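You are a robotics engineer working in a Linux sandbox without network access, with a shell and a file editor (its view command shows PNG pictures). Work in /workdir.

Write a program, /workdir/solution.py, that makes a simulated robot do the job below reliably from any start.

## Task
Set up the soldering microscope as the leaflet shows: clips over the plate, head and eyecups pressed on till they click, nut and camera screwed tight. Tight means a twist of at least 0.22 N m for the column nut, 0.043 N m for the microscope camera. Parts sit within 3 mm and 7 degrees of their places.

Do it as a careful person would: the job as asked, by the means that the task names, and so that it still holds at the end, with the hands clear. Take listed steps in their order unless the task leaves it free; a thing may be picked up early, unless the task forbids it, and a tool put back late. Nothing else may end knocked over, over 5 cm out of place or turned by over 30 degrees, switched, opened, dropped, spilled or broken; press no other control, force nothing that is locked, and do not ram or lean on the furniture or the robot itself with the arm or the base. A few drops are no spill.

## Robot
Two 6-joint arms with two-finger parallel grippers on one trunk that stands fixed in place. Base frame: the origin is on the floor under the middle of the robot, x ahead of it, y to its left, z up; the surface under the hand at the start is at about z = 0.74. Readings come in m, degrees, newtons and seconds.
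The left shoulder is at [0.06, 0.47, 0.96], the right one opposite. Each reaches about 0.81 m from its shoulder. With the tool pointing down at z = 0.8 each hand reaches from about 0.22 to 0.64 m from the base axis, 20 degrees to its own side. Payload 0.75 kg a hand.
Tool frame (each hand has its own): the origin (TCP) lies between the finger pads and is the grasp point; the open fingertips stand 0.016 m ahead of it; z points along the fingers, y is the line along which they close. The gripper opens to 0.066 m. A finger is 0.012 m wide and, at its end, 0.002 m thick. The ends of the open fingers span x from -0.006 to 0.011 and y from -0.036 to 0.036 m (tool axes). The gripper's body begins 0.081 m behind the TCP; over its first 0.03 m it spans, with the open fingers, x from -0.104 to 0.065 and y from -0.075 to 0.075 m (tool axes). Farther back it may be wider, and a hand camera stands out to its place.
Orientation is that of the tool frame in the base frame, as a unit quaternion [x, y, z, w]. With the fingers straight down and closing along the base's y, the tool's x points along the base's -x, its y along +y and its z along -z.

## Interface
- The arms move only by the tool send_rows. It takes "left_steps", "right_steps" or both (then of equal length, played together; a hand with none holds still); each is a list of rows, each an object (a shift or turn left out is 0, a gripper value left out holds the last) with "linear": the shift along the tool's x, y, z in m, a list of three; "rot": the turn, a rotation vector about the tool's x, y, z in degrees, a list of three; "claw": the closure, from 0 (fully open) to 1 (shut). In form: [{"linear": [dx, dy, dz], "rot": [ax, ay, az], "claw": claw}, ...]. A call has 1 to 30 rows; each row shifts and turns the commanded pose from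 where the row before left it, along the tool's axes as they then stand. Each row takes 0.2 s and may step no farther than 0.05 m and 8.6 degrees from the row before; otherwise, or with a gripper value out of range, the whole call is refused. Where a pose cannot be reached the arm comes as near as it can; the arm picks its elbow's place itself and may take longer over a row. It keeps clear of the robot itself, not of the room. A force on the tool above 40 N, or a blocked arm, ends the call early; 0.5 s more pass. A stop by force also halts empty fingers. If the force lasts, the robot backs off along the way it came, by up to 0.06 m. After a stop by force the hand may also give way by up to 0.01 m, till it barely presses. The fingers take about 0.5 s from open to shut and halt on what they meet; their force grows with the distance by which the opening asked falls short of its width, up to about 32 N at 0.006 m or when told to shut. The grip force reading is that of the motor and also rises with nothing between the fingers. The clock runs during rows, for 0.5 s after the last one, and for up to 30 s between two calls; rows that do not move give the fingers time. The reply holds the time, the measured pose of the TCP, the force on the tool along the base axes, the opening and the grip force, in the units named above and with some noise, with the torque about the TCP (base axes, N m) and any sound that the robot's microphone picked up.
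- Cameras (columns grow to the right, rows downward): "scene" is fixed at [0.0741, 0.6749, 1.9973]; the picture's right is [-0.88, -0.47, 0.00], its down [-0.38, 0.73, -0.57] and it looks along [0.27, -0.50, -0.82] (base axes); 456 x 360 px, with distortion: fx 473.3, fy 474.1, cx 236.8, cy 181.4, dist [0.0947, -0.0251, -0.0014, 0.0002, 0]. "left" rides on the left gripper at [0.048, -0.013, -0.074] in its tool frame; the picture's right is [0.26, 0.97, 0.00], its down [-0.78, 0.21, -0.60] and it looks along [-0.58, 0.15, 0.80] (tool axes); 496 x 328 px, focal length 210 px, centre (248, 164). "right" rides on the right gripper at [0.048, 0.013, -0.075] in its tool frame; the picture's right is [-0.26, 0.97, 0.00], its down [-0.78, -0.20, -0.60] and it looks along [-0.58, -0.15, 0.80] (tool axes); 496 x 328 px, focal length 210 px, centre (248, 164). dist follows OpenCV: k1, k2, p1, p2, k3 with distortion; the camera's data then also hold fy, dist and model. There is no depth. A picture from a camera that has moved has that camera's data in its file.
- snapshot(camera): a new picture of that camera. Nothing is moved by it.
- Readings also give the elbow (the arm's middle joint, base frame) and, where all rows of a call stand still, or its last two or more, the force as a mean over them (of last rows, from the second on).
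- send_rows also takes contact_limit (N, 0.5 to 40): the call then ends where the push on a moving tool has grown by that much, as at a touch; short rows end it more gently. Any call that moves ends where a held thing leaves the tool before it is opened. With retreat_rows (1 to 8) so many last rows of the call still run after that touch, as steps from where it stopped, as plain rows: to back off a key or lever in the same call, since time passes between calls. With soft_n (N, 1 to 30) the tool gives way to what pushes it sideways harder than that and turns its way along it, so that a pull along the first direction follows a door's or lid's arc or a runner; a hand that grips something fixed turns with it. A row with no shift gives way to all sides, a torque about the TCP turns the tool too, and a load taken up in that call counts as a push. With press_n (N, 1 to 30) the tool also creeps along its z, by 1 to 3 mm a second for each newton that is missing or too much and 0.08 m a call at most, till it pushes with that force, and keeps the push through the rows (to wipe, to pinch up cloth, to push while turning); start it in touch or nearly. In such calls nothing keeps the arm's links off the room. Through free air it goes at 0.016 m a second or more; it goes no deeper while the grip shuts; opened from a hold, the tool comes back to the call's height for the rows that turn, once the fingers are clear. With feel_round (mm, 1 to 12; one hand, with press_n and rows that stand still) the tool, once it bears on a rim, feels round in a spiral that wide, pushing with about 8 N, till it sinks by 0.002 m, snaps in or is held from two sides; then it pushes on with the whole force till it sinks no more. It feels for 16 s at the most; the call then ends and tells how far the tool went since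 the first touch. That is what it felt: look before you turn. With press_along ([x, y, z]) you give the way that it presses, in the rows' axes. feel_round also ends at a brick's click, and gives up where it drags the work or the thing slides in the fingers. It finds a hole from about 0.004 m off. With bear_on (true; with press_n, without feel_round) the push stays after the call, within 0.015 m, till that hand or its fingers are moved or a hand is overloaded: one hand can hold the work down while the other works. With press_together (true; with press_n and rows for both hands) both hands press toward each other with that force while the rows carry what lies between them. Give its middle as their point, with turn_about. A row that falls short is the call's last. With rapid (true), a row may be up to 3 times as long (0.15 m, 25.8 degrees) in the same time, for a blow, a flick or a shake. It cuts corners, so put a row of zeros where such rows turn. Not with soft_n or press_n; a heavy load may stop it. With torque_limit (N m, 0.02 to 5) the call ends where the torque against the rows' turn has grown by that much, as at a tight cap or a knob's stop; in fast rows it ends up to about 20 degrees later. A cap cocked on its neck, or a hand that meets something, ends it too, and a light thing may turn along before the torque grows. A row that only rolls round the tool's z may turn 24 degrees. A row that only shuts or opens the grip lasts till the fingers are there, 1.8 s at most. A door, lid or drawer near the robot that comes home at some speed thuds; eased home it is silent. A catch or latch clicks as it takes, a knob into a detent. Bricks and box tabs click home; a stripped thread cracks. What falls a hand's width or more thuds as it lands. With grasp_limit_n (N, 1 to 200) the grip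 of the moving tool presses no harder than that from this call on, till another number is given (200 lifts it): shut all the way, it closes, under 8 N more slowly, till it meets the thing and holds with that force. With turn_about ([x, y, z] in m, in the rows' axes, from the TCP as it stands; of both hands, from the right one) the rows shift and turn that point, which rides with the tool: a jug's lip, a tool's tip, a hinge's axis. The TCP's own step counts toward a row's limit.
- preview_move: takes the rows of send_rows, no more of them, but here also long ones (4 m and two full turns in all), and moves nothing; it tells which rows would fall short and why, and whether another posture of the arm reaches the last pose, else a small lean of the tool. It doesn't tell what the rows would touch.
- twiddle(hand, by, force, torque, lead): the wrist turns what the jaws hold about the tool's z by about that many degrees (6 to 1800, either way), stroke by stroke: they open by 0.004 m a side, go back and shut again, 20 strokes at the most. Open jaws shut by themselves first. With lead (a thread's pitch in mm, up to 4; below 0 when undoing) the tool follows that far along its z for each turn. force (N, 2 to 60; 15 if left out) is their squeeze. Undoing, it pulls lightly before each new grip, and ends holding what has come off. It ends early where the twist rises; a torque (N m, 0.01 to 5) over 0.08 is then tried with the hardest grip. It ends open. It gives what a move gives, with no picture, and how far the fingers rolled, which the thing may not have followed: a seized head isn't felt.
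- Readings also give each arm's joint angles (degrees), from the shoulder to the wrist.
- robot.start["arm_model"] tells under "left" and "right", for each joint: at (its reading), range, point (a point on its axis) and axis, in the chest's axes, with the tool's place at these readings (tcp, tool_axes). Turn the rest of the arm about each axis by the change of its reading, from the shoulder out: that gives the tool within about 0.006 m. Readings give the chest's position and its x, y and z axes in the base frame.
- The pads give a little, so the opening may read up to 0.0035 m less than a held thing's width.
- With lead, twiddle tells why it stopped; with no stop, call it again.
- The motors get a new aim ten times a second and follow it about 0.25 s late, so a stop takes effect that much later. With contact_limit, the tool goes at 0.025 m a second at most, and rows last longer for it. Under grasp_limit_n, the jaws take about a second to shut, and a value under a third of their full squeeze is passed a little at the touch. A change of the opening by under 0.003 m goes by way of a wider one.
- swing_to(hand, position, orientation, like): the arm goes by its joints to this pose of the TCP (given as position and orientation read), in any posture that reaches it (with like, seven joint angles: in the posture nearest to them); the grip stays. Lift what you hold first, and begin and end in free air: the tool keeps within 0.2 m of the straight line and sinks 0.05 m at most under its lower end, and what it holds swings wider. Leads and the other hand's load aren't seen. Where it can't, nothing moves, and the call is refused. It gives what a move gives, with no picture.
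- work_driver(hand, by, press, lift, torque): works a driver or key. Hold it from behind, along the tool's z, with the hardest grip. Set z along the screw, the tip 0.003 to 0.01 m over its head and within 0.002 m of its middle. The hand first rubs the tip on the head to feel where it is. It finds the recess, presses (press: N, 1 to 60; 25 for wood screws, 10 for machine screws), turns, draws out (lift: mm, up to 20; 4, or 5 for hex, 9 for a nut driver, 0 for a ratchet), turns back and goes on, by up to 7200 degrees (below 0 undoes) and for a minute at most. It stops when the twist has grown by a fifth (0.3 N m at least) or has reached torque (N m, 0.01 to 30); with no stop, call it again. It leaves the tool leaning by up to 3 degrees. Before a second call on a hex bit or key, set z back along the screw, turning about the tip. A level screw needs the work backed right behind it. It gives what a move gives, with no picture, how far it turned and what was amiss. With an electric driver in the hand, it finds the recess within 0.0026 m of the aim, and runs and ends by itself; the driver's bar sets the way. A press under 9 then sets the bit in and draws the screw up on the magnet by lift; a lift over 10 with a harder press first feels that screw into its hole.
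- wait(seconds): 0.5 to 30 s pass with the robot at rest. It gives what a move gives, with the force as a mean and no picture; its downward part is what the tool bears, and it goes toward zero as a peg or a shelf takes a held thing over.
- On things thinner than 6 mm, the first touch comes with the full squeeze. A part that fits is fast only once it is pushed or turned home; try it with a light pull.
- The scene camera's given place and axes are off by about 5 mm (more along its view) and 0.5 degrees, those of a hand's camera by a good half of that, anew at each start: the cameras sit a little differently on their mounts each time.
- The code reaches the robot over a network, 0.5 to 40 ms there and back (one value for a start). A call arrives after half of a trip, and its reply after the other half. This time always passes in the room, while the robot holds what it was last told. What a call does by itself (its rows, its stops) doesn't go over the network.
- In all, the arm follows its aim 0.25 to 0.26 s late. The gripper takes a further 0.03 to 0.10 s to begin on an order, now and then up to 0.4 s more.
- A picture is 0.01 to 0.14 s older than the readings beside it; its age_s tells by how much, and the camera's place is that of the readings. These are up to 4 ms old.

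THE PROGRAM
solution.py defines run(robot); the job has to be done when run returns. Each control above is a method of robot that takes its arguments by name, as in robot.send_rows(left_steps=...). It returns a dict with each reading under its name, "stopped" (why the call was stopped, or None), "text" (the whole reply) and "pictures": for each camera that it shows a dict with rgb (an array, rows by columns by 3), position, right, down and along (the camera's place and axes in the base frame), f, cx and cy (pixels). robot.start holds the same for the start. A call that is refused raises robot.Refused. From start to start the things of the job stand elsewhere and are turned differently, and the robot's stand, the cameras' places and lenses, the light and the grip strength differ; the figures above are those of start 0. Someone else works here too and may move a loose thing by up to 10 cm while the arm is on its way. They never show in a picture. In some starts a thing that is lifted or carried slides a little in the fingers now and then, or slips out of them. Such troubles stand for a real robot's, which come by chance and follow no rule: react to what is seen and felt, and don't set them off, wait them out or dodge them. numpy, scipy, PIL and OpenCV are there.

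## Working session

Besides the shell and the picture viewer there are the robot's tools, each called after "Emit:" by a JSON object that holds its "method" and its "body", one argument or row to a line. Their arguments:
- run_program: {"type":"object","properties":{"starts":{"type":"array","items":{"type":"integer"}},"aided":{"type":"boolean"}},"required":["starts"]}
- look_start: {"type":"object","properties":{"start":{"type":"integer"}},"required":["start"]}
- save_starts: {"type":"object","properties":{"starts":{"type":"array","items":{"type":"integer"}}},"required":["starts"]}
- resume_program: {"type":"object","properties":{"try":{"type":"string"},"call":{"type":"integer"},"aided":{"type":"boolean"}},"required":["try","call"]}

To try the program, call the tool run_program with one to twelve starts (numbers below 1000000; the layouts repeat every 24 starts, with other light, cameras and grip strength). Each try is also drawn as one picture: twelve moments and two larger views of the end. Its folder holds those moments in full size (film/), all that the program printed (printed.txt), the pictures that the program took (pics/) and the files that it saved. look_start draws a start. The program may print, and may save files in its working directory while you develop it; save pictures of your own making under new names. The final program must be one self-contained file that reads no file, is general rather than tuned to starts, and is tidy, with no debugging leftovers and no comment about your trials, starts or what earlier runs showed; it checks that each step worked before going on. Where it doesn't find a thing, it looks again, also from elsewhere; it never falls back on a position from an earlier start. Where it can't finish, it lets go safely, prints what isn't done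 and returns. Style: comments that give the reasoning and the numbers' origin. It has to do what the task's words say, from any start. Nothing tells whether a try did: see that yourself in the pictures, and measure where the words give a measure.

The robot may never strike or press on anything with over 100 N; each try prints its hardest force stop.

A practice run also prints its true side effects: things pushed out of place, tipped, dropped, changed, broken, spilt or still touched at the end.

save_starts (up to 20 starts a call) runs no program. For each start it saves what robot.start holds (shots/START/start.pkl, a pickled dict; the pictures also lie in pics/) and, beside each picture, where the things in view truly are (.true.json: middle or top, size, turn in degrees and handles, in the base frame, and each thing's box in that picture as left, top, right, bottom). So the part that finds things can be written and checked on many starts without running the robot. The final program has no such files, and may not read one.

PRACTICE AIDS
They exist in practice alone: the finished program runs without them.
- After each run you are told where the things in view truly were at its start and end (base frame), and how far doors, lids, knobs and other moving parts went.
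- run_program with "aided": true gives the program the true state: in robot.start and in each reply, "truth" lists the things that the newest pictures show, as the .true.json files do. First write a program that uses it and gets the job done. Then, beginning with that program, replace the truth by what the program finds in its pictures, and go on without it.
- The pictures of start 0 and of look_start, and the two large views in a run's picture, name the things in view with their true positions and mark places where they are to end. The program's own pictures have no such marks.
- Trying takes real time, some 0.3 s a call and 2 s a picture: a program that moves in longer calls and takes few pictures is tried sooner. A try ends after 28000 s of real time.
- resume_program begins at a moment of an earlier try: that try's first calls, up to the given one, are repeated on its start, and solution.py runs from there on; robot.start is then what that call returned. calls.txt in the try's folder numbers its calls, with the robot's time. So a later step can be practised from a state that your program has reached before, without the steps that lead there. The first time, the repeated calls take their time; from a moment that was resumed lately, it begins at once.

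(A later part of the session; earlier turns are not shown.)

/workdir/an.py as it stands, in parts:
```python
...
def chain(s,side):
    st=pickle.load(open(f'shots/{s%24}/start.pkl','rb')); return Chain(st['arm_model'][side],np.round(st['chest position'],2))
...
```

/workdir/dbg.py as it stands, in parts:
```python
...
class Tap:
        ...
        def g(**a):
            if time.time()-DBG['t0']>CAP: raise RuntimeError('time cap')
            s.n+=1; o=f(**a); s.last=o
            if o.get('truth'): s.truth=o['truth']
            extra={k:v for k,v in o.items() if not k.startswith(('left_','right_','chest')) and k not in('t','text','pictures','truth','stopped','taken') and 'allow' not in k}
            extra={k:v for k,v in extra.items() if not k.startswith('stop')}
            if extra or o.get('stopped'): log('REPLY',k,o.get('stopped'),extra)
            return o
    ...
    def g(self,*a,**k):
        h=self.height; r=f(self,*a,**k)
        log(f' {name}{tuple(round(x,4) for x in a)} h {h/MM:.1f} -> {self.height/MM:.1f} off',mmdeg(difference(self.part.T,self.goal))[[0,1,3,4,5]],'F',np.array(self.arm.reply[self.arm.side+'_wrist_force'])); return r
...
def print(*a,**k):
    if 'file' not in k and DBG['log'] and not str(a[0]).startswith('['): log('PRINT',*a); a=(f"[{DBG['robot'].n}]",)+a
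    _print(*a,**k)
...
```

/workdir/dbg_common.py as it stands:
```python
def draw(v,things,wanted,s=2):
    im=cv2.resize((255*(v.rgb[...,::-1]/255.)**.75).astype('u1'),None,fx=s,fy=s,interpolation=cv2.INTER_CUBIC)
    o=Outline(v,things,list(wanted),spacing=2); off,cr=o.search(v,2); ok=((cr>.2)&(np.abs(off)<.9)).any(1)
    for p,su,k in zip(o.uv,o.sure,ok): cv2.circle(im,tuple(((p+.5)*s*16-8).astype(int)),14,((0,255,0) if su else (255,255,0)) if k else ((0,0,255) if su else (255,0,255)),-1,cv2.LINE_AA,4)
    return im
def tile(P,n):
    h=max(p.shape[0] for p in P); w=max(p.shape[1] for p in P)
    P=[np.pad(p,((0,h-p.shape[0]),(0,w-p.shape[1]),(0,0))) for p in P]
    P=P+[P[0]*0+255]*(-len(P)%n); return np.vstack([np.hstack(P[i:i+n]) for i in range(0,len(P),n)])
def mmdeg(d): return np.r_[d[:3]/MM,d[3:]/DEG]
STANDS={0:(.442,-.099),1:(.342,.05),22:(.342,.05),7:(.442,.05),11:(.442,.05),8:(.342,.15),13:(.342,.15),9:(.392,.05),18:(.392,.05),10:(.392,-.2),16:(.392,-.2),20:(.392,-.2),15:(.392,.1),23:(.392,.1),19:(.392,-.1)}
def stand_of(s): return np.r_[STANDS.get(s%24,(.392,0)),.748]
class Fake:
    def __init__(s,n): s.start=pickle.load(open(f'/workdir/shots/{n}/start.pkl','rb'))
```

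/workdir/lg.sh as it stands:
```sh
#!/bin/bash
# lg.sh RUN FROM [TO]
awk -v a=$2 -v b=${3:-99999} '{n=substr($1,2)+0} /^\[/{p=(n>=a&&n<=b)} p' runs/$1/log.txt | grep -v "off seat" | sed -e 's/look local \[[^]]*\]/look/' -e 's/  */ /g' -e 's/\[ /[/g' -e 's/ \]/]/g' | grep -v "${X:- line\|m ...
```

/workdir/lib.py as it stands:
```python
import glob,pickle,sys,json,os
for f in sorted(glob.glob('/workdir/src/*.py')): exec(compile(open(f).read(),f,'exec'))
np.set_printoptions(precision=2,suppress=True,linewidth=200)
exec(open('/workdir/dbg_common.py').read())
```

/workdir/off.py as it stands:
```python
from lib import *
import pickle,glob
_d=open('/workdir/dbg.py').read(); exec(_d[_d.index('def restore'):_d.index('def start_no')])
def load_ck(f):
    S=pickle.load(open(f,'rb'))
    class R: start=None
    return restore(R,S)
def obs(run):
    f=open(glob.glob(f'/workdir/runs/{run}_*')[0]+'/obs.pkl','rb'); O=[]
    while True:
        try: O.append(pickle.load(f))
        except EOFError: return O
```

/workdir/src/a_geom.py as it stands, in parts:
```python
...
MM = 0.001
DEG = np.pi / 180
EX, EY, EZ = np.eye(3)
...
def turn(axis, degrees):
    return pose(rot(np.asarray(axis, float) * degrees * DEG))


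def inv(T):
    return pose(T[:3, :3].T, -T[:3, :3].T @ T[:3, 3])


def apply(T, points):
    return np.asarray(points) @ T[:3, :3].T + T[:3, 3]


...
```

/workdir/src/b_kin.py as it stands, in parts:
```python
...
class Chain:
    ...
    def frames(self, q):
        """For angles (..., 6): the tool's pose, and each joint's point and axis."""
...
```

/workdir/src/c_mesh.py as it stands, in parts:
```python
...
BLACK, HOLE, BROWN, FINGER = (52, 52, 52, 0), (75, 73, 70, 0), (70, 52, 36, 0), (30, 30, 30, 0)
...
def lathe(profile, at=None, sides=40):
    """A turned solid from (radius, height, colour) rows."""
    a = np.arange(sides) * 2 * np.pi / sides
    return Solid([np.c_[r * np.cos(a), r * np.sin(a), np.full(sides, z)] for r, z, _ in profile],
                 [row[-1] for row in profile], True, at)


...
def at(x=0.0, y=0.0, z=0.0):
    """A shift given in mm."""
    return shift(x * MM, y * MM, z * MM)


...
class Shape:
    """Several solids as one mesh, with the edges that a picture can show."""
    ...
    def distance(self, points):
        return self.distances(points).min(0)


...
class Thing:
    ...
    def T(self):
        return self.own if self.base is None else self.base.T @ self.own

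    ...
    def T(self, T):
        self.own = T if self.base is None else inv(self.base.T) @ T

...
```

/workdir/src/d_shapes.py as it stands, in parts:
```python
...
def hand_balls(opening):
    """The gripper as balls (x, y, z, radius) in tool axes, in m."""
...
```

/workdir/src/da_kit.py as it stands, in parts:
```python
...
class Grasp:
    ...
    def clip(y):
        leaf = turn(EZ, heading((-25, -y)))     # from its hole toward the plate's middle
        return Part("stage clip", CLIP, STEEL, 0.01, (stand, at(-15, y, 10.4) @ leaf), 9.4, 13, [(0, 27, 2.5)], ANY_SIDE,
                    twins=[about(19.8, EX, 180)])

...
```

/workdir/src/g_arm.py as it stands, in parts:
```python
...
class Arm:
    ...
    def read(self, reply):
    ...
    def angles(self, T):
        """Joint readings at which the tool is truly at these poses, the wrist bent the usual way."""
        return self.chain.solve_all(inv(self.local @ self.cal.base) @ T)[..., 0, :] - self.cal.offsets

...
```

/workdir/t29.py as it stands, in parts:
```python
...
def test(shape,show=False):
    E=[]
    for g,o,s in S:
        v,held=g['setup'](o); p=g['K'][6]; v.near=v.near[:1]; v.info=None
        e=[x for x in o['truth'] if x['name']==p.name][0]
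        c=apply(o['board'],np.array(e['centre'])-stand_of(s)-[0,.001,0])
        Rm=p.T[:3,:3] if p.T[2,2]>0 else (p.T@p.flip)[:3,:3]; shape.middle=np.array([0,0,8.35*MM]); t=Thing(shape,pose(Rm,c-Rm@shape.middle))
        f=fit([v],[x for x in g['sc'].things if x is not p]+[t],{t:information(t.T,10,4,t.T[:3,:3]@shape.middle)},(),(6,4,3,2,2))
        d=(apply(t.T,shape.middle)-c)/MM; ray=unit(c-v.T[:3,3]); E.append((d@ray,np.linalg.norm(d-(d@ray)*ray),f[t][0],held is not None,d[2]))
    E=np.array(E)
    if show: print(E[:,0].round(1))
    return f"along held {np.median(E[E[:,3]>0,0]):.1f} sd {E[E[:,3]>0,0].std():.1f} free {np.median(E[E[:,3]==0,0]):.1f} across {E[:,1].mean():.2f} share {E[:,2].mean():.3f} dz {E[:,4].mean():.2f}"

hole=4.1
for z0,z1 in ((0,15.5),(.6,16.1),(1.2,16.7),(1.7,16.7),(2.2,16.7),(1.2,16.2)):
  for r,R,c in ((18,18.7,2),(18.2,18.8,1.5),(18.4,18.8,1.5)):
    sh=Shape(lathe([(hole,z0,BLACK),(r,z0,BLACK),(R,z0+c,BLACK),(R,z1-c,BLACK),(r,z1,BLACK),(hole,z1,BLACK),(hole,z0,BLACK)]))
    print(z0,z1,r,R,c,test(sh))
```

```bash
cd /workdir && X=mass ./lg.sh 047_start7 146 245 | cut -c1-170; X=mass ./lg.sh 047_start8 89 112 | cut -c1-170
```

```text
[148] grip 66.0 -> 65.9 0.1 [-0.1 0.1 -0.2 0. 0.1 -0.1]
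[149] look stand [0.2 0.2 0.] 0.86 | stage clip 0.70/123 d[1.2 -0.5 -0.3 0.2 -0.5 3.3] truth-me [0.1 1.1 -0.1] tilt 101/101
[150] line 27 miss [1.1 0.7 1.5 0.4 0.1 -0.2] F [9.1 3.9 -7.4]
[151] look stand [0.1 0.2 -0.] 0.84 | stage clip 0.68/263 d[0.2 0.2 -0.1 0.3 -0.2 0.3] truth-me [-0.1 0.8 -0.2] tilt 101/101
[152] grip 29.0 -> 29.1 0.0 [0.2 0.1 -0.1 -0.1 -0.2 -0.]
[153] line 13 miss [-0.7 0.5 -0. -0.2 -0.1 -0.3] F [1.2 1.6 2.1]
[154] line 8 miss [0.1 3.6 1.2 -0.3 0.1 0.7] F [0.3 3.7 7.8]
[155] line 4 miss [0. 3.7 1.1 -0.2 0.3 0.7] F [-2.5 3.6 8.8]
[155] PRINT Trying again: the fingers do not get round the stage clip.
[156] line 12 miss [-1. -7.4 0.2 0.1 -0.1 -1.] F [-1. -1.3 -5.8]
[157] line 34 miss [-1.4 -6.8 -1.5 0.3 -0.3 -1.] F [-1. -0.5 -6.5]
[157] PLAN stage clip left cost 7.6 lean -50 final False 7s
[160] grip 66.0 -> 66.3 0.1 [0.1 0.6 -0.4 0.1 0.1 -0.2]
[161] look stand [0. 0.2 -0.] 0.83 | stage clip 0.48/115 d[-0.1 0.5 0.3 0.1 2.1 -0.7] truth-me [0. 0.5 0.2] tilt 101/101
[162] look stand [-0. 0.2 -0.] 0.83 | stage clip 0.45/79 d[-0.2 6.1 -4.3 10. 13.6 -5.1] truth-me [0.6 -4.6 6.7] tilt 101/93
[162] PRINT Trying again: the stage clip is not where it was.
[183] PLAN stage clip left cost 10.1 lean -50 final False 7s
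[188] look stand [-0. 0.2 -0.] 0.85 | stage clip 0.68/124 d[1. -0.4 -0.4 -0.5 -0.1 3.5] truth-me [-0. 1.3 -0.1] tilt 101/102
[189] line 25 miss [0.3 -0.4 -0.9 0.2 -0.4 -0.1] F [8.2 4.6 -5.9]
[190] look stand [-0.1 0.2 -0.] 0.85 | stage clip 0.68/269 d[0.1 0.6 0.2 0.9 0.5 0.1] truth-me [-0.1 0.6 -0.3] tilt 101/101
[191] grip 29.0 -> 28.7 0.1 [0. -0.2 0. 0. -0. -0.1]
[192] line 11 miss [-2. 0.1 -2. -0.1 0.1 0.] F [2.9 2.2 2.4]
[193] line 3 miss [0.6 1.4 -0.2 0.2 0.3 -0.] F [-0.9 -1.2 -5.8]
[194] line 9 miss [-1.2 3.9 1.1 -0.1 0.4 0.3] F [1.2 2.7 6.1]
[195] line 4 miss [-1. 4. 1. -0.2 0.3 0.4] F [-4.7 3.5 10.3]
[195] PRINT Trying again: the fingers do not get round the stage clip.
[196] line 12 miss [-0.5 -5.6 -2.2 0.4 -0.2 -1.3] F [-0.4 -0.8 -5.2]
[197] line 34 miss [-0.9 -5.3 0.3 0.6 0.1 -1.4] F [-0.3 0.1 -5.2]
[197] PLAN stage clip left cost 3.3 lean -90 final False 10s
[200] grip 66.0 -> 66.1 0.1 [0.3 0.7 0.2 0.1 -0.2 -0.1]
[201] look stand [0. 0.2 -0.] 0.80 | stage clip 0.78/131 d[-0.2 -0.2 3.4 -10.1 1.8 0.1] truth-me [0.3 1.9 -1.] tilt 101/111
[202] line 27 miss [0.5 0.6 -0.2 0.1 -0.2 -0.1] F [-5.4 -1.6 2.]
[203] look stand [0. 0.3 -0.] 0.82 | stage clip 0.74/260 d[0.2 0. 0.5 -1.4 2.6 -0.7] truth-me [0.4 2.3 -0.4] tilt 101/113
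[204] grip 25.0 -> 24.7 0.1 [0.1 1. -0.3 0.1 -0.2 -0.1]
[205] line 12 miss [1. 0.6 -0.7 0.1 -0.2 -0.1] F [-9.5 -0.8 2.2]
[206] line 8 miss [0.7 1.2 0.5 0.1 -0.1 -0.] F [2.9 1.6 3.3]
[207] grip 0.0 -> 11.4 33.1 [-0.2 1.1 0. 0.2 0.2 0.1]
[208] line 30 miss [0.8 0.4 -1.5 0.1 -0.2 0.] F [5.9 0.1 -5.8]
[209] look stand [0. 0.3 -0.] 0.94 | held 0.68/35 d[-0.3 0.3 -1.4 0.1 2.7 -0.6] truth-me [0.4 0.6 0.3] tilt 105/110
[212] look stand [0. 0.3 -0.] 0.00 | held 0.49/31 d[0.4 0.1 -0.2 0. 1.8 0.1] truth-me [-0.3 -1.1 1.4] tilt 86/89
[213] line 15 miss [1.5 1.8 -1. -0. 0. -0.4] F [0.9 0.7 3.5]
[214] look stand [0. 0.3 -0.] 0.00 | held 0.62/34 d[-0.1 0. -0.1 0. 0.3 -0.] truth-me [-0.7 -0.9 0.8] tilt 87/90
[215] line 5 miss [-1.4 -0.9 -0.9 0. 0. 0.3] F [2.3 0.4 1.9]
[216] line 8 miss [1. 0. 1.5 -0.1 -0. 0.2] F [-9.1 -0.4 3.2]
[216] touch() h 10.9 -> -1.0 off [1. 0.1 -0.1 -0. 0.2] F [-9.1 -0.4 3.2]
[216] enter() h 10.9 -> -1.0 off [1. 0.1 -0.1 -0. 0.2] F [-9.1 -0.4 3.2]
[217] line 2 miss [1.2 0.5 1.6 -0. -0.2 0.1] F [2.2 0. 2.]
[218] look stand [0. 0.3 -0.] 0.00 | held 0.50/36 d[-0. -0. -0.1 0. 0.5 -0.] truth-me [-0.2 -1.5 0.2] tilt 88/90
[218] lower() h -1.0 -> -1.5 off [1.2 0.5 -0.4 0. 0.1] F [2.2 0. 2.]
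[219] grip 29.0 -> 28.4 0.0 [-0.4 -0.3 -0.2 -0.1 0.1 0.3]
[220] line 12 miss [-0.1 -0.7 2. -0. -0.2 0.2] F [9.8 0.9 -6.1]
[221] line 26 miss [0.6 -0.3 0.6 -0. -0.1 0.1] F [11.1 1.4 -3.5]
[222] look stand [0. 0.3 -0.] 0.00 | stage clip 0.88/125 d[-0.4 -0.7 -0.6 1.2 1.5 -0.8] truth-me [-0.7 -1.2 0.2] tilt 90/90
[222] PLAN stage clip left cost 5.3 lean -50 final False 4s
[225] grip 66.0 -> 66.1 0.1 [-0.9 -0.4 -0.9 -0.3 0.2 0.2]
[226] look stand [0. 0.3 -0.] 0.00 | stage clip 0.79/118 d[-0.2 -0.2 0.2 0.5 -0.4 -0.] truth-me [-0.5 -1. 0.2] tilt 90/90
[227] line 26 miss [1. 0.1 0.6 -0.3 0. 0.1] F [-7.6 1.1 3.6]
[228] look stand [0. 0.3 -0.] 0.00 | stage clip 0.82/254 d[0. 0.3 -0. 0.1 0.1 0.3] truth-me [-0.6 -1.2 0.2] tilt 90/90
[229] grip 25.0 -> 25.2 0.1 [0.6 0.1 0.3 0.1 -0.1 0.]
[230] line 12 miss [1.5 -0.5 -0. -0. -0.3 -0.2] F [-7.3 0.6 2.9]
[231] line 8 miss [0.5 -2.2 0.8 0.2 -0.1 -0.3] F [-11.2 0.3 8.]
[232] line 2 miss [0.8 -2.3 0.8 -0.1 -0.4 0.1] F [-0.8 -1.4 2.4]
[233] grip 0.0 -> 11.4 32.7 [0.1 0.5 0.1 -0.1 -0.2 0.5]
[234] line 30 miss [0.4 2.5 -0.8 -0.2 -0.2 0.5] F [8.7 -1.7 -6.3]
[235] look stand [0. 0.3 -0.] 0.00 | held 0.65/71 d[-1.1 0.2 -1. -0.4 -3.6 1.5] truth-me [0.1 -0.3 -0.3] tilt 90/94
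[238] look stand [0. 0.2 -0.] 0.73 | held 0.74/69 d[-0.1 -0.1 0.6 -0.5 2.2 1.1] truth-me [-0.1 -0.7 1.4] tilt 4/2
[239] line 12 miss [-0.4 0.8 -1.3 0.3 -0.2 -0.3] F [-5.4 5.5 2.6]
[240] look stand [-0. 0.2 -0.1] 0.79 | held 0.76/74 d[-0. -0. 0. -0. 0.3 0.1] truth-me [-0.7 -0.3 0.7] tilt 1/0
[241] line 4 miss [0.7 -0.1 -0.6 -0.1 0.2 0.] F [-5. 5.3 3.8]
[242] line 8 miss [2.3 -1.6 4.8 -0.7 -0.3 0.4] F [-1.2 2.7 7.8]
[242] touch() h 17.0 -> 8.9 off [2.6 -2. -0.7 -0.3 0.4] F [-1.2 2.7 7.8]
[243] stir(3.0, 0.002) h 8.9 -> 2.5 off [-0.8 4.1 1.1 -0.2 -0.2] F [-3.4 4.5 3.4]
[243] enter() h 17.0 -> 2.5 off [-0.8 4.1 1.1 -0.2 -0.2] F [-3.4 4.5 3.4]
[244] line 7 miss [1.2 -0.5 3.4 -0.5 -0. 0.1] F [-6.4 6.7 8.5]
[245] look stand [0. 0.1 -0.1] 0.88 | held 0.75/69 d[0. 0.1 -0.1 -0.8 -0.8 0.] truth-me [0. 0.2 1.] tilt 2/1
[245] lower() h 2.5 -> 0.5 off [0.8 -0.5 0.2 0.5 -0.6] F [-6.4 6.7 8.5]
[89] survey [0.97, 0.91, 0.84, 1.0, 1.0, 0.99, 0.69, 0.97, 0.87, 0.78, 0.85, 0.8, 0.99, 0.86, 0.83, 1.0] 16
[89] CHECKPOINT survey real 423s cpu 141s
[89] PLAN stage plate left cost 2.3 lean 0 final True 1s
[94] look stand [0. -0.1 -0.1] 0.84 | stage plate 0.56/254 d[0.5 1. 1.7 1.2 -2.6 0.1] truth-me [-0.4 -0.9 -2.] tilt 0/3
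[95] line 24 miss [0.2 -1.1 1.6 0.1 0.3 0.1] F [1.5 -1. 2.4]
[96] look stand [0. -0.2 -0.1] 0.84 | stage plate 0.55/554 d[-0.4 -0. -0.8 -1.9 -0.3 -1.] truth-me [-0. -1. -1.2] tilt 0/3
[97] REPLY send_rows None {'left hand out of reach, approached as far as the arm can': "row 1 (row 1: the arm would meet the robot's body; short by 0.004 m and 1.0 degree
[97] line 15 miss [0.1 -2.3 14.3 2. 0.8 1.] F [1.1 -0.8 3.1]
[98] REPLY send_rows None {'left hand out of reach, approached as far as the arm can': "row 3 (row 3: the arm would meet the robot's body; short by 0.005 m and 1.0 degree
[98] line 14 miss [-3.9 2.7 14.4 3.3 1.8 1.6] F [-0.4 0. 1.6]
[99] REPLY send_rows None {'left hand out of reach, approached as far as the arm can': "row 8 (row 8: the arm would meet the robot's body; short by 0.003 m and 0.0 degree
[99] line 23 miss [-9.1 11.2 26.4 6.7 4. 2.9] F [-1.5 1.9 -1.]
[100] line 30 miss [-10.9 14.3 34.7 8.6 5.2 4.3] F [1.2 -2. 2.7]
[100] PRINT Trying again: the fingers do not get round the stage plate.
[101] line 12 miss [-6.9 8.2 30.9 8.1 6. 4.] F [0.7 0.8 -5.5]
[102] line 15 miss [-2.3 4.3 29.2 8.2 6. 4.1] F [4.7 -6.2 -1.1]
[102] PLAN stage plate left cost 2.9 lean -10 final True 1s
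[105] look stand [0.1 -0.2 -0.] 0.83 | stage plate 0.57/264 d[-0.5 -0.6 -0.3 0.1 3.7 -0.1] truth-me [0.1 -0.3 -0.9] tilt 0/1
[106] line 24 miss [-0.2 -0.4 -0.8 -0. 0.1 -0.2] F [-5. 3.2 2.2]
[107] look stand [0.2 -0.2 0.] 0.83 | stage plate 0.53/526 d[-0.1 -0.3 -0.3 -0.9 0.9 0.4] truth-me [0.2 -0.2 -0.5] tilt 0/2
[108] line 12 miss [1. -0.3 -0.6 -0.2 0. 0.1] F [1.4 -1.2 2.8]
[109] line 8 miss [-0.1 -0.1 0.2 0.1 0.1 0.2] F [2.4 -0.4 3.]
[110] grip 0.0 -> 58.5 28.2 [0.1 0.2 0. 0. -0. 0.1]
[111] line 30 miss [1.4 0. 0.8 0. -0.5 -0.] F [-1.4 0.2 -5.6]
[112] look stand [0.2 -0.3 0.1] 0.83 | held 0.70/319 d[-0.2 0.1 -0.3 -1.2 1.3 -0.] truth-me [0.4 -0.1 -0.6] tilt 1/2
```

```bash
cd /workdir && grep -h "REPLY" runs/047_start*/log.txt | cut -c1-330 | head -30; grep -h "meet the robot" runs/0[0-4]*/log.txt | cut -c1-200 | wc -l; sed -n '95,99p' runs/047_start8/calls.txt | cut -c1-300; python vo.py 047_start7 151 161
```

```text
[807] REPLY send_rows stopped in row 2 (left hand): the held thing left the tool; the commanded pose is now the measured one {}
[704] REPLY send_rows None {'heard': 'snap'}
[754] REPLY swing_to stopped (right hand): the held thing left the tool; the commanded pose is now the measured one {}
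[829] REPLY send_rows None {'heard': 'snap'}
[858] REPLY send_rows None {'heard': 'snap'}
[97] REPLY send_rows None {'left hand out of reach, approached as far as the arm can': "row 1 (row 1: the arm would meet the robot's body; short by 0.004 m and 1.0 degrees)"}
[98] REPLY send_rows None {'left hand out of reach, approached as far as the arm can': "row 3 (row 3: the arm would meet the robot's body; short by 0.005 m and 1.0 degrees)"}
[99] REPLY send_rows None {'left hand out of reach, approached as far as the arm can': "row 8 (row 8: the arm would meet the robot's body; short by 0.003 m and 0.0 degrees)"}
[210] REPLY send_rows None {'left hand out of reach, approached as far as the arm can': 'row 4 (row 4: joint 2 at its end (1 is at the shoulder); short by 0.004 m and 1.0 degrees)'}
3
95 247.8 s send_rows
96 247.8 s snapshot
97 249.1 s send_rows
98 250.3 s send_rows
99 252.5 s send_rows
```

View /workdir/v/a.jpg

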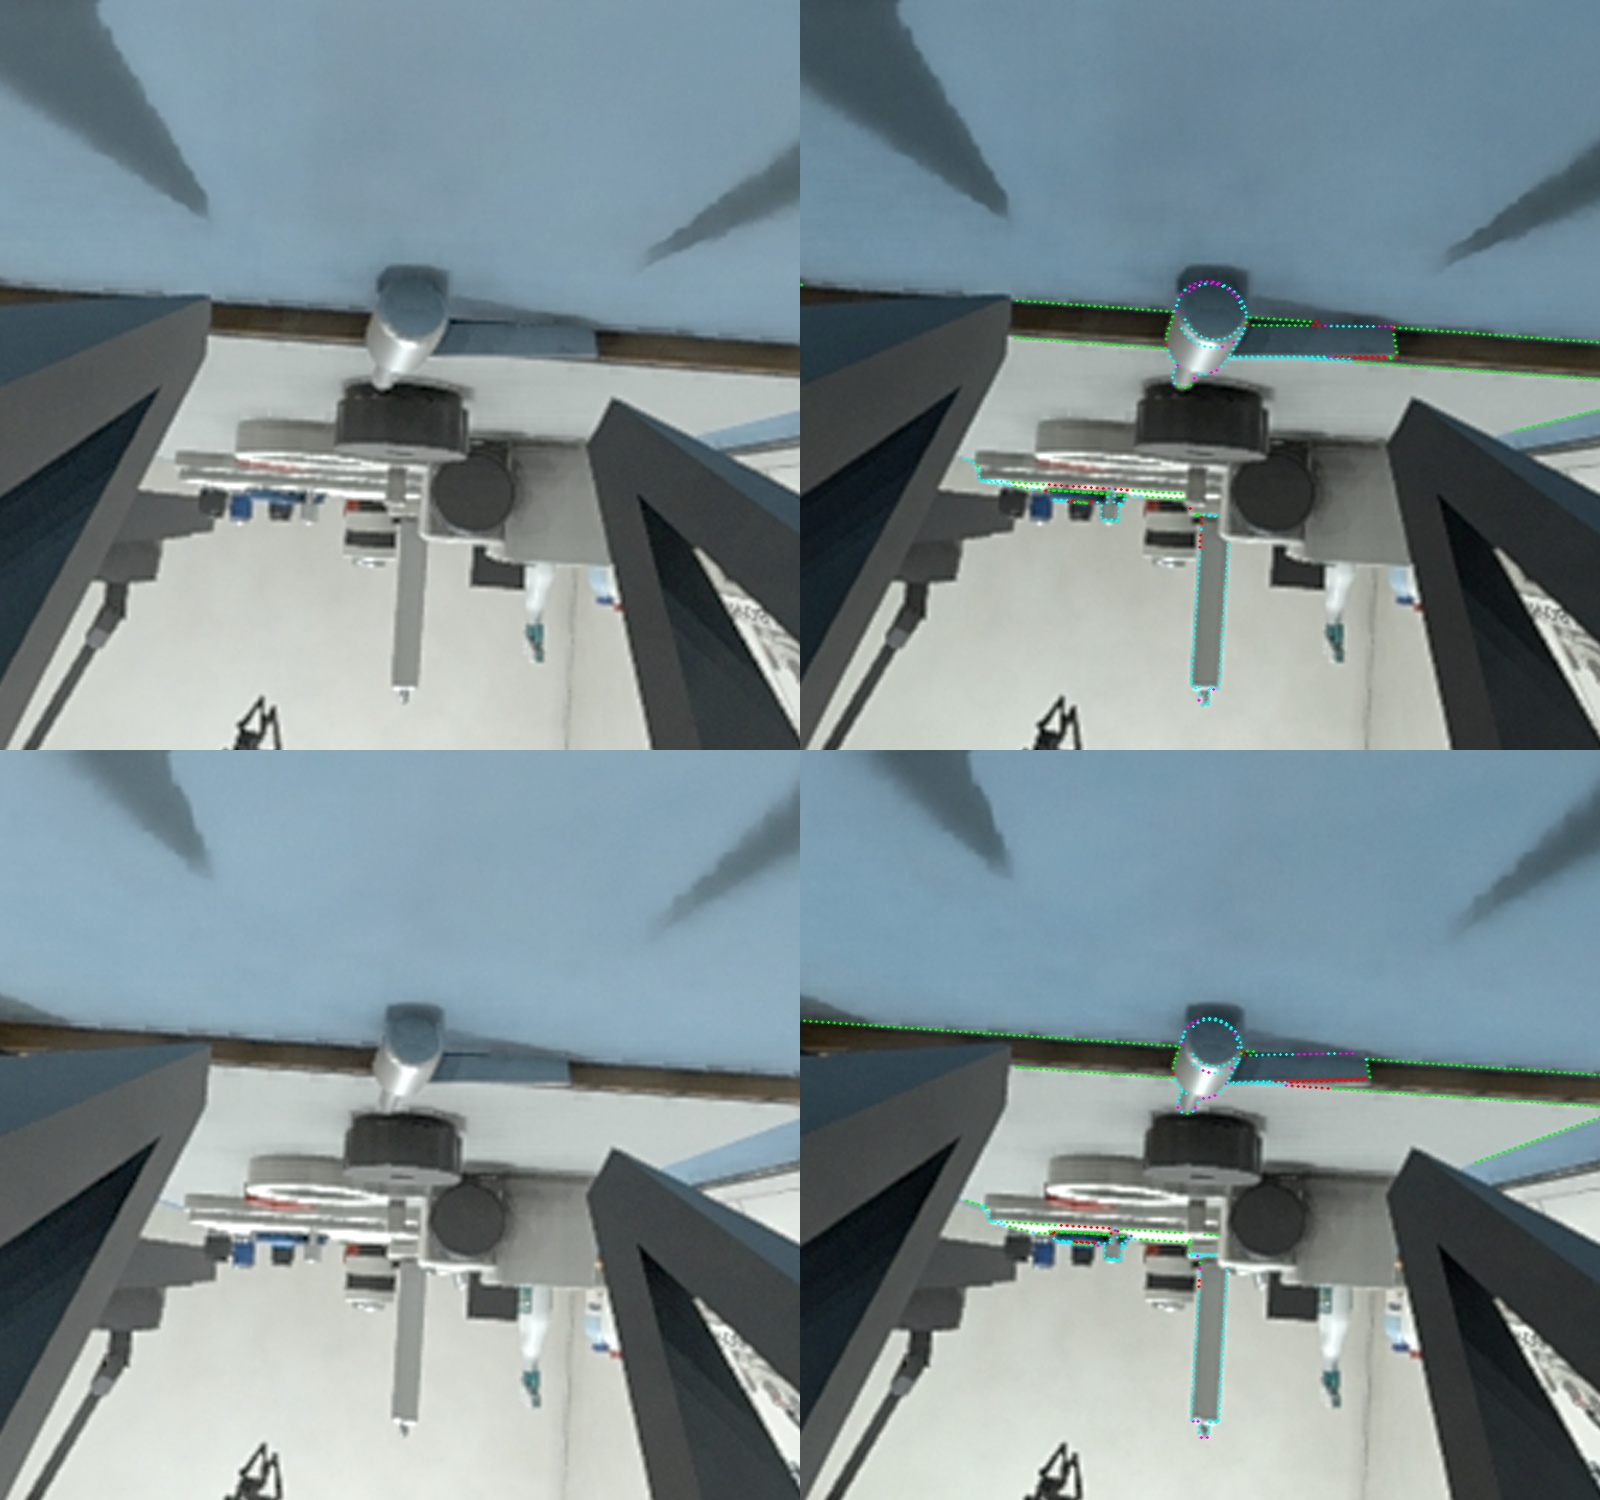

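```bash
cd /workdir && cat src/b_kin.py | sed -n 1,87p; X=mass ./lg.sh 047_start8 203 216 | cut -c1-170; cat > t34.py <<'E'
import sys
from off import *
src=open('vo.py').read(); sys.argv=['x','047_start8']; g={'__name__':'x'}; exec(src,g)
sc=g['sc']; a=sc.arms[0]
for o in g['O']:
    if o['n'] in(94,96,105,107,209,207):
        v,_=g['setup'](o); T=v.T@inv(o['mount']); q=a.angles(T); print(o['n'],T[:3,3],T[:3,2],T[:3,0],q/DEG)
        for back in (0,20):
            q=a.angles(T@at(z=back)); B=hand_balls(.066); P=apply(T@at(z=back),B[:,:3]); d=sc.trunk.shape.distance(apply(inv(sc.trunk.T),P))-B[:,3]; k=d.argmin()
            F,J,_=a.chain.frames(q[None]); print('   ',back,q/DEG,'trunk',d[k],B[k]/MM,P[k]); 
        print(J[0])
sys.argv=['x','047_start7']; g={'__name__':'x'}; exec(src,g)
for o in g['O']:
    if o['n']==151:
        v,_=g['setup'](o); cv2.imwrite('v/a.jpg',cv2.resize((255*np.clip(v.rgb[115:165,220:285,::-1]/180.,0,1)**.6).astype('u1'),None,fx=12,fy=12,interpolation=cv2.INTER_CUBIC))
E
python t34.py
```

```text
# ---------------------------------------------------------------- the arms' geometry

class Chain:
    """One arm as six turning joints. Angles are radians about +z, +y, +y, +z, +y, +z of the
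    arm stretched upward, in which posture the tool's axes are those of the base."""

    AXES = np.array([EZ, EY, EY, EZ, EY, EZ])
    MOVING = [0, 1, 3, 4, 5, 6]                 # the readings' third joint is a dummy

    def __init__(self, model, chest):
        points = np.array(model["point"], float)[self.MOVING]
        axes = unit(np.array(model["axis"], float)[self.MOVING])
        at = np.array(model["at"], float)[self.MOVING] * DEG
        undo, self.points, self.signs = np.eye(4), np.zeros((6, 3)), np.zeros(6)
        for j in range(6):
            self.points[j] = apply(undo, points[j]) + chest
            self.signs[j] = np.sign(undo[:3, :3] @ axes[j] @ self.AXES[j])
            R = rot(-axes[j] * at[j])
            undo = undo @ pose(R, points[j] - R @ points[j])
        self.tcp = apply(undo, model["tcp"]) + chest
        self.shoulder = self.points[1].copy()
        self.points[:, 1] = self.tcp[1] = self.shoulder[1]
        self.points[3:, 0] = self.tcp[0] = self.points[2, 0]
        self.limits = np.sort(np.array(model["range"], float)[self.MOVING] * DEG * self.signs[:, None])
        upper = self.points[2] - self.shoulder
        self.upper, self.crank = np.linalg.norm(upper), np.arctan2(upper[0], upper[2])
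        self.fore = self.points[4, 2] - self.points[2, 2]
        self.hand = self.tcp[2] - self.points[4, 2]

    def frames(self, q):
        """For angles (..., 6): the tool's pose, and each joint's point and axis."""
        R, p = np.eye(3), np.zeros(3)
        points, axes = np.zeros(q.shape + (3,)), np.zeros(q.shape + (3,))
        for j, axis in enumerate(self.AXES):
            points[..., j, :], axes[..., j, :] = R @ self.points[j] + p, R @ axis
            K, angle = np.cross(np.eye(3), axis), q[..., j, None, None]
            R = R @ (np.eye(3) + np.sin(angle) * K + (1 - np.cos(angle)) * (K @ K))
            p = points[..., j, :] - R @ self.points[j]
        return poses(R, R @ self.tcp + p), points, axes

    def forward(self, q):
        return self.frames(q)[0]

    def jacobian(self, q, point=None):
        """Shift of a point that rides with the tool (else the TCP), and the tool's turn, per radian of each joint."""
        T, points, axes = self.frames(q)
        point = T[..., :3, 3] if point is None else point
        return np.concatenate([np.cross(axes, point[..., None, :] - points), axes], -1).swapaxes(-1, -2)

    def weight(self, q):
        """Gravity's torque on each joint, for link masses (kg) typical of an arm of this size."""
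        T, points, axes = self.frames(q)
        shoulder, elbow, wrist = (points[..., j, :] for j in (1, 2, 4))
        links = [(0.8, (shoulder + elbow) / 2, 1), (0.75, elbow + 0.6 * (wrist - elbow), 3),
                 (0.8, (T @ [-0.02, 0, -0.125, 1])[..., :3], 5)]
        return sum((np.cross(centre[..., None, :] - points, -9.81 * mass * EZ) * axes).sum(-1) * (np.arange(6) <= last)
                   for mass, centre, last in links)

    def solve_all(self, T):
        """Elbow-up angles for poses (..., 4, 4), for both wrist postures: (..., 2, 6), NaN out of reach."""
        w = T[..., :3, 3] - self.hand * T[..., :3, 2] - self.shoulder
        waist, out, far = np.arctan2(w[..., 1], w[..., 0]), np.hypot(w[..., 0], w[..., 1]), np.linalg.norm(w, axis=-1)
        with np.errstate(invalid="ignore"):
            bend = np.arccos((far ** 2 - self.upper ** 2 - self.fore ** 2) / (2 * self.upper * self.fore))
        lift = np.arctan2(out, w[..., 2]) - np.arctan2(self.fore * np.sin(bend), self.upper + self.fore * np.cos(bend))
        c, s, cp, sp = np.cos(waist), np.sin(waist), np.cos(lift + bend), np.sin(lift + bend)
        fore = np.stack([np.stack([c * cp, s * cp, -sp], -1), np.stack([-s, c, 0 * c], -1),
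                         np.stack([c * sp, s * sp, cp], -1)], -2)
        M = fore @ T[..., :3, :3]
        pitch = np.arccos(np.clip(M[..., 2, 2], -1, 1))
        return np.stack([np.stack([waist, lift - self.crank, bend + self.crank,
                                   np.arctan2(k * M[..., 1, 2], k * M[..., 0, 2]), k * pitch,
                                   np.arctan2(k * M[..., 2, 1], -k * M[..., 2, 0])], -1) for k in (1, -1)], -2)

    def solve(self, T, near):
        """The angles for one pose that lie nearest to the given ones, or None."""
        both = self.solve_all(T)
        if np.isnan(both).any():
            return None
        return both[np.abs(both - near).sum(1).argmin()]

    def room(self, q):
        """Degrees left to the nearest joint stop; a stretched elbow counts as one."""
        gap = np.minimum(q - self.limits[:, 0], self.limits[:, 1] - q).min(-1)
        return np.nan_to_num(np.degrees(np.minimum(gap, q[..., 2] - self.crank - 8 * DEG)), nan=-99)

[203] look stand [0.5 0.2 -0.] 0.38 | stage clip 0.53/141 d[1.3 -2.2 1.4 1.6 1.8 0.4] truth-me [-0.5 -1.4 -5.7] tilt 90/92
[203] PLAN stage clip left cost 8.6 lean -50 final False 5s
[206] grip 29.0 -> 28.5 0.1 [0.1 0.5 -0.6 0.1 -0.1 -0.]
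[207] look stand [0.5 0.3 -0.1] 0.70 | stage clip 0.56/120 d[1.9 0.5 -0.5 7.8 4.3 -0.5] truth-me [-2.4 -1.6 -2.6] tilt 90/91
[208] line 25 miss [5.4 0.9 5. -0.5 -0.4 -0.2] F [-10.9 16. 7.8]
[209] look stand [0.5 0.3 -0.1] 0.70 | stage clip 0.80/235 d[-1.1 -0.7 -0.8 4.7 2. -0.5] truth-me [-1.2 -0.8 -0.5] tilt 90/90
[210] REPLY send_rows None {'left hand out of reach, approached as far as the arm can': 'row 4 (row 4: joint 2 at its end (1 is at the shoulder); short by 0.004 m and 1.0
[210] line 20 miss [14.2 4.3 13.8 -4.3 -2. -0.1] F [6.9 -1.8 11.1]
[211] line 20 miss [5.4 4. 12.6 -3.5 -1.4 -0.6] F [0.7 5.5 13.2]
[212] line 22 miss [6.8 4.2 16.7 -3.6 -1.3 -1.] F [-3. 14. 18.3]
[213] line 19 miss [6.3 3.9 16.4 -3.7 -1.5 -0.9] F [8. 3.5 21.8]
[213] PRINT Trying again: the fingers do not get round the stage clip.
[214] grip 29.0 -> 28.7 0.1 [-1.4 2.6 -1.3 -0.2 -0.6 0.3]
[215] line 14 miss [-13.4 3.6 -10.3 1.4 0.3 -0.5] F [-9.8 15.1 3.6]
[216] line 44 miss [-25.6 -0.8 -10.7 1.3 0.4 -2.1] F [-11.2 13.3 2.5]
[216] PLAN stage clip left cost 5.4 lean -50 final False 8s
94 [0.23 0.27 0.82] [-0.  0. -1.] [ 0.88  0.47 -0.  ] [-47.92   3.78 139.11  -2.23  36.49 100.33]
    0 [-47.92   3.78 139.11  -2.23  36.49 100.33] trunk 0.023875611378192673 [-16.07 -51.9  -26.     0.  ] [0.19 0.31 0.84]
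    20 [-47.95   7.69 139.84  -2.3   31.85 100.39] trunk 0.014882350316829584 [-22.64 -58.29 -44.     0.  ] [0.18 0.31 0.84]
[[0.06 0.47 0.91]
 [0.06 0.47 0.96]
 [0.13 0.4  1.25]
 [0.2  0.32 1.08]
 [0.23 0.28 1.  ]
 [0.23 0.27 0.89]]
96 [0.23 0.27 0.79] [ 0.04  0.02 -1.  ] [0.88 0.47 0.04] [-50.21   7.88 140.34   2.51  30.87  94.18]
    0 [-50.21   7.88 140.34   2.51  30.87  94.18] trunk 0.011074074362089405 [-22.64 -58.29 -44.     0.  ] [0.18 0.31 0.84]
    20 [-50.04  12.1  140.7    3.15  26.3   93.61] trunk 0.00850677880420081 [-24.92 -60.   -52.     0.  ] [0.18 0.31 0.82]
[[0.06 0.47 0.91]
 [0.06 0.47 0.96]
 [0.14 0.38 1.24]
 [0.2  0.31 1.06]
 [0.23 0.27 0.97]
 [0.23 0.27 0.87]]
105 [0.24 0.27 0.81] [-0.11  0.07 -0.99] [-0.87  0.47  0.13] [-45.26   9.2  132.1   -4.53  45.36 -18.97]
    0 [-45.26   9.2  132.1   -4.53  45.36 -18.97] trunk 0.035057113200030146 [ 18.61 -51.9  -26.     0.  ] [0.2  0.23 0.84]
    20 [-45.4   12.36 133.26  -4.79  41.04 -18.76] trunk 0.024746475534224287 [ 26.71 -58.29 -44.     0.  ] [0.19 0.22 0.84]
[[0.06 0.47 0.91]
 [0.06 0.47 0.96]
 [0.15 0.38 1.24]
 [0.23 0.3  1.08]
 [0.26 0.26 0.99]
 [0.25 0.27 0.89]]
107 [0.24 0.27 0.79] [-0.17  0.07 -0.98] [-0.86  0.47  0.18] [-43.6   14.75 131.32  -7.96  43.18 -14.17]
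    0 [-43.6   14.75 131.32  -7.96  43.18 -14.17] trunk 0.028286253367608923 [ 30.46 -60.   -52.     0.  ] [0.2  0.22 0.85]
    20 [-43.89  17.99 132.29  -8.58  38.99 -13.67] trunk 0.02219557371755998 [ 30.46 -60.   -52.     0.  ] [0.19 0.23 0.83]
[[0.06 0.47 0.91]
 [0.06 0.47 0.96]
 [0.17 0.37 1.23]
 [0.24 0.3  1.05]
 [0.27 0.26 0.97]
 [0.26 0.27 0.86]]
207 [ 0.31 -0.01  0.8 ] [-0.6  -0.28 -0.75] [ 0.6   0.46 -0.65] [-47.51  58.09  54.8  -41.74  82.19 105.26]
    0 [-47.51  58.09  54.8  -41.74  82.19 105.26] trunk 0.11466104852703463 [ -1.6 -34.6  16.2   0. ] [0.28 0.01 0.79]
    20 [-48.81  58.87  56.32 -42.36  79.66 105.85] trunk 0.10271094701698735 [ -1.6 -34.6  16.2   0. ] [0.27 0.   0.78]
[[0.06 0.47 0.91]
 [0.06 0.47 0.96]
 [0.25 0.25 1.06]
 [0.37 0.12 0.98]
 [0.43 0.05 0.94]
 [0.37 0.02 0.86]]
209 [ 0.31 -0.03  0.79] [-0.66 -0.19 -0.73] [ 0.56  0.52 -0.64] [-49.14  67.81  38.2  -40.59  92.83  95.09]
    0 [-49.14  67.81  38.2  -40.59  92.83  95.09] trunk 0.10753880408930266 [ -1.6 -34.6  16.2   0. ] [ 0.28 -0.    0.79]
    20 [-50.38  67.55  41.65 -40.93  89.61  96.19] trunk 0.0944350150751076 [ -1.6 -34.6  16.2   0. ] [ 0.26 -0.    0.77]
[[ 0.06  0.47  0.91]
 [ 0.06  0.47  0.96]
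 [ 0.25  0.24  1.02]
 [ 0.37  0.09  0.95]
 [ 0.43  0.02  0.92]
 [ 0.36 -0.    0.85]]
```

View /workdir/v/a.jpg

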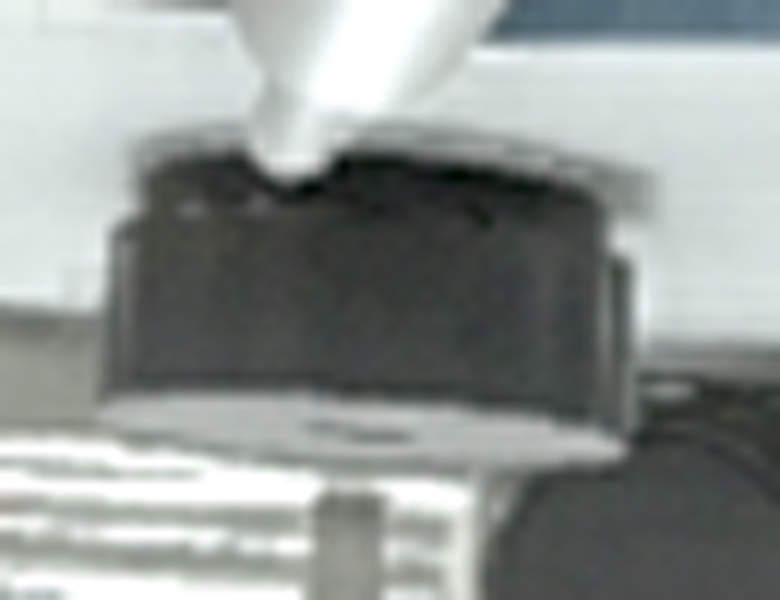

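```bash
cd /workdir && python - <<'E'
s=open('t29.py').read(); s=s[:s.index('hole=4.1')].replace("(p.T@p.flip)","(p.T@turn(EX,180))")
s+='''
hole=4.1
for rb,zb in ((16.5,3),(17,3),(17,2.2),(16,2.2),(16,3),(15,2.2)):
  for r,R,c in ((18.3,18.8,1.5),(18.6,18.6,1.5)):
    sh=Shape(lathe([(hole,0,BLACK),(rb,0,BLACK),(rb,zb,BLACK),(R,zb,BLACK),(R,16.7-c,BLACK),(r,16.7,BLACK),(hole,16.7,BLACK),(hole,0,BLACK)]))
    print(rb,zb,r,R,c,test(sh))
'''
open('t29b.py','w').write(s)
E
python t29b.py; python - <<'E'
from off import *
job=load_ck('runs/047_start8/ck_89.pkl'); print(job.scene.arms[0].chain.limits/DEG, job.scene.arms[0].cal.offsets/DEG)
E
```

```text
24
16.5 3 18.3 18.8 1.5 along held 0.3 sd 0.7 free -0.4 across 0.58 share 0.758 dz 0.54
16.5 3 18.6 18.6 1.5 along held 0.1 sd 0.6 free -0.5 across 0.55 share 0.769 dz 0.24
17 3 18.3 18.8 1.5 along held 0.7 sd 0.8 free -0.0 across 0.63 share 0.767 dz 0.29
17 3 18.6 18.6 1.5 along held 0.8 sd 0.7 free 0.2 across 0.58 share 0.796 dz -0.08
17 2.2 18.3 18.8 1.5 along held 1.3 sd 0.9 free 0.8 across 0.66 share 0.739 dz 0.08
17 2.2 18.6 18.6 1.5 along held 1.2 sd 0.7 free 0.7 across 0.60 share 0.765 dz -0.25
16 2.2 18.3 18.8 1.5 along held 0.5 sd 1.0 free 0.6 across 0.65 share 0.726 dz 0.26
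16 2.2 18.6 18.6 1.5 along held 0.1 sd 1.0 free 0.2 across 0.60 share 0.748 dz 0.01
16 3 18.3 18.8 1.5 along held -0.6 sd 0.9 free -0.5 across 0.57 share 0.750 dz 0.65
16 3 18.6 18.6 1.5 along held -0.6 sd 1.0 free -0.5 across 0.54 share 0.751 dz 0.41
15 2.2 18.3 18.8 1.5 along held 0.4 sd 1.1 free 0.6 across 0.67 share 0.722 dz 0.29
15 2.2 18.6 18.6 1.5 along held -0.1 sd 1.1 free 0.2 across 0.60 share 0.739 dz 0.03
[[-175.  175.]
 [-104.   70.]
 [   2.  178.]
 [-175.  175.]
 [-105.  126.]
 [-175.  175.]] [-1.03  0.27 -0.11  1.69  0.69  2.73]
```

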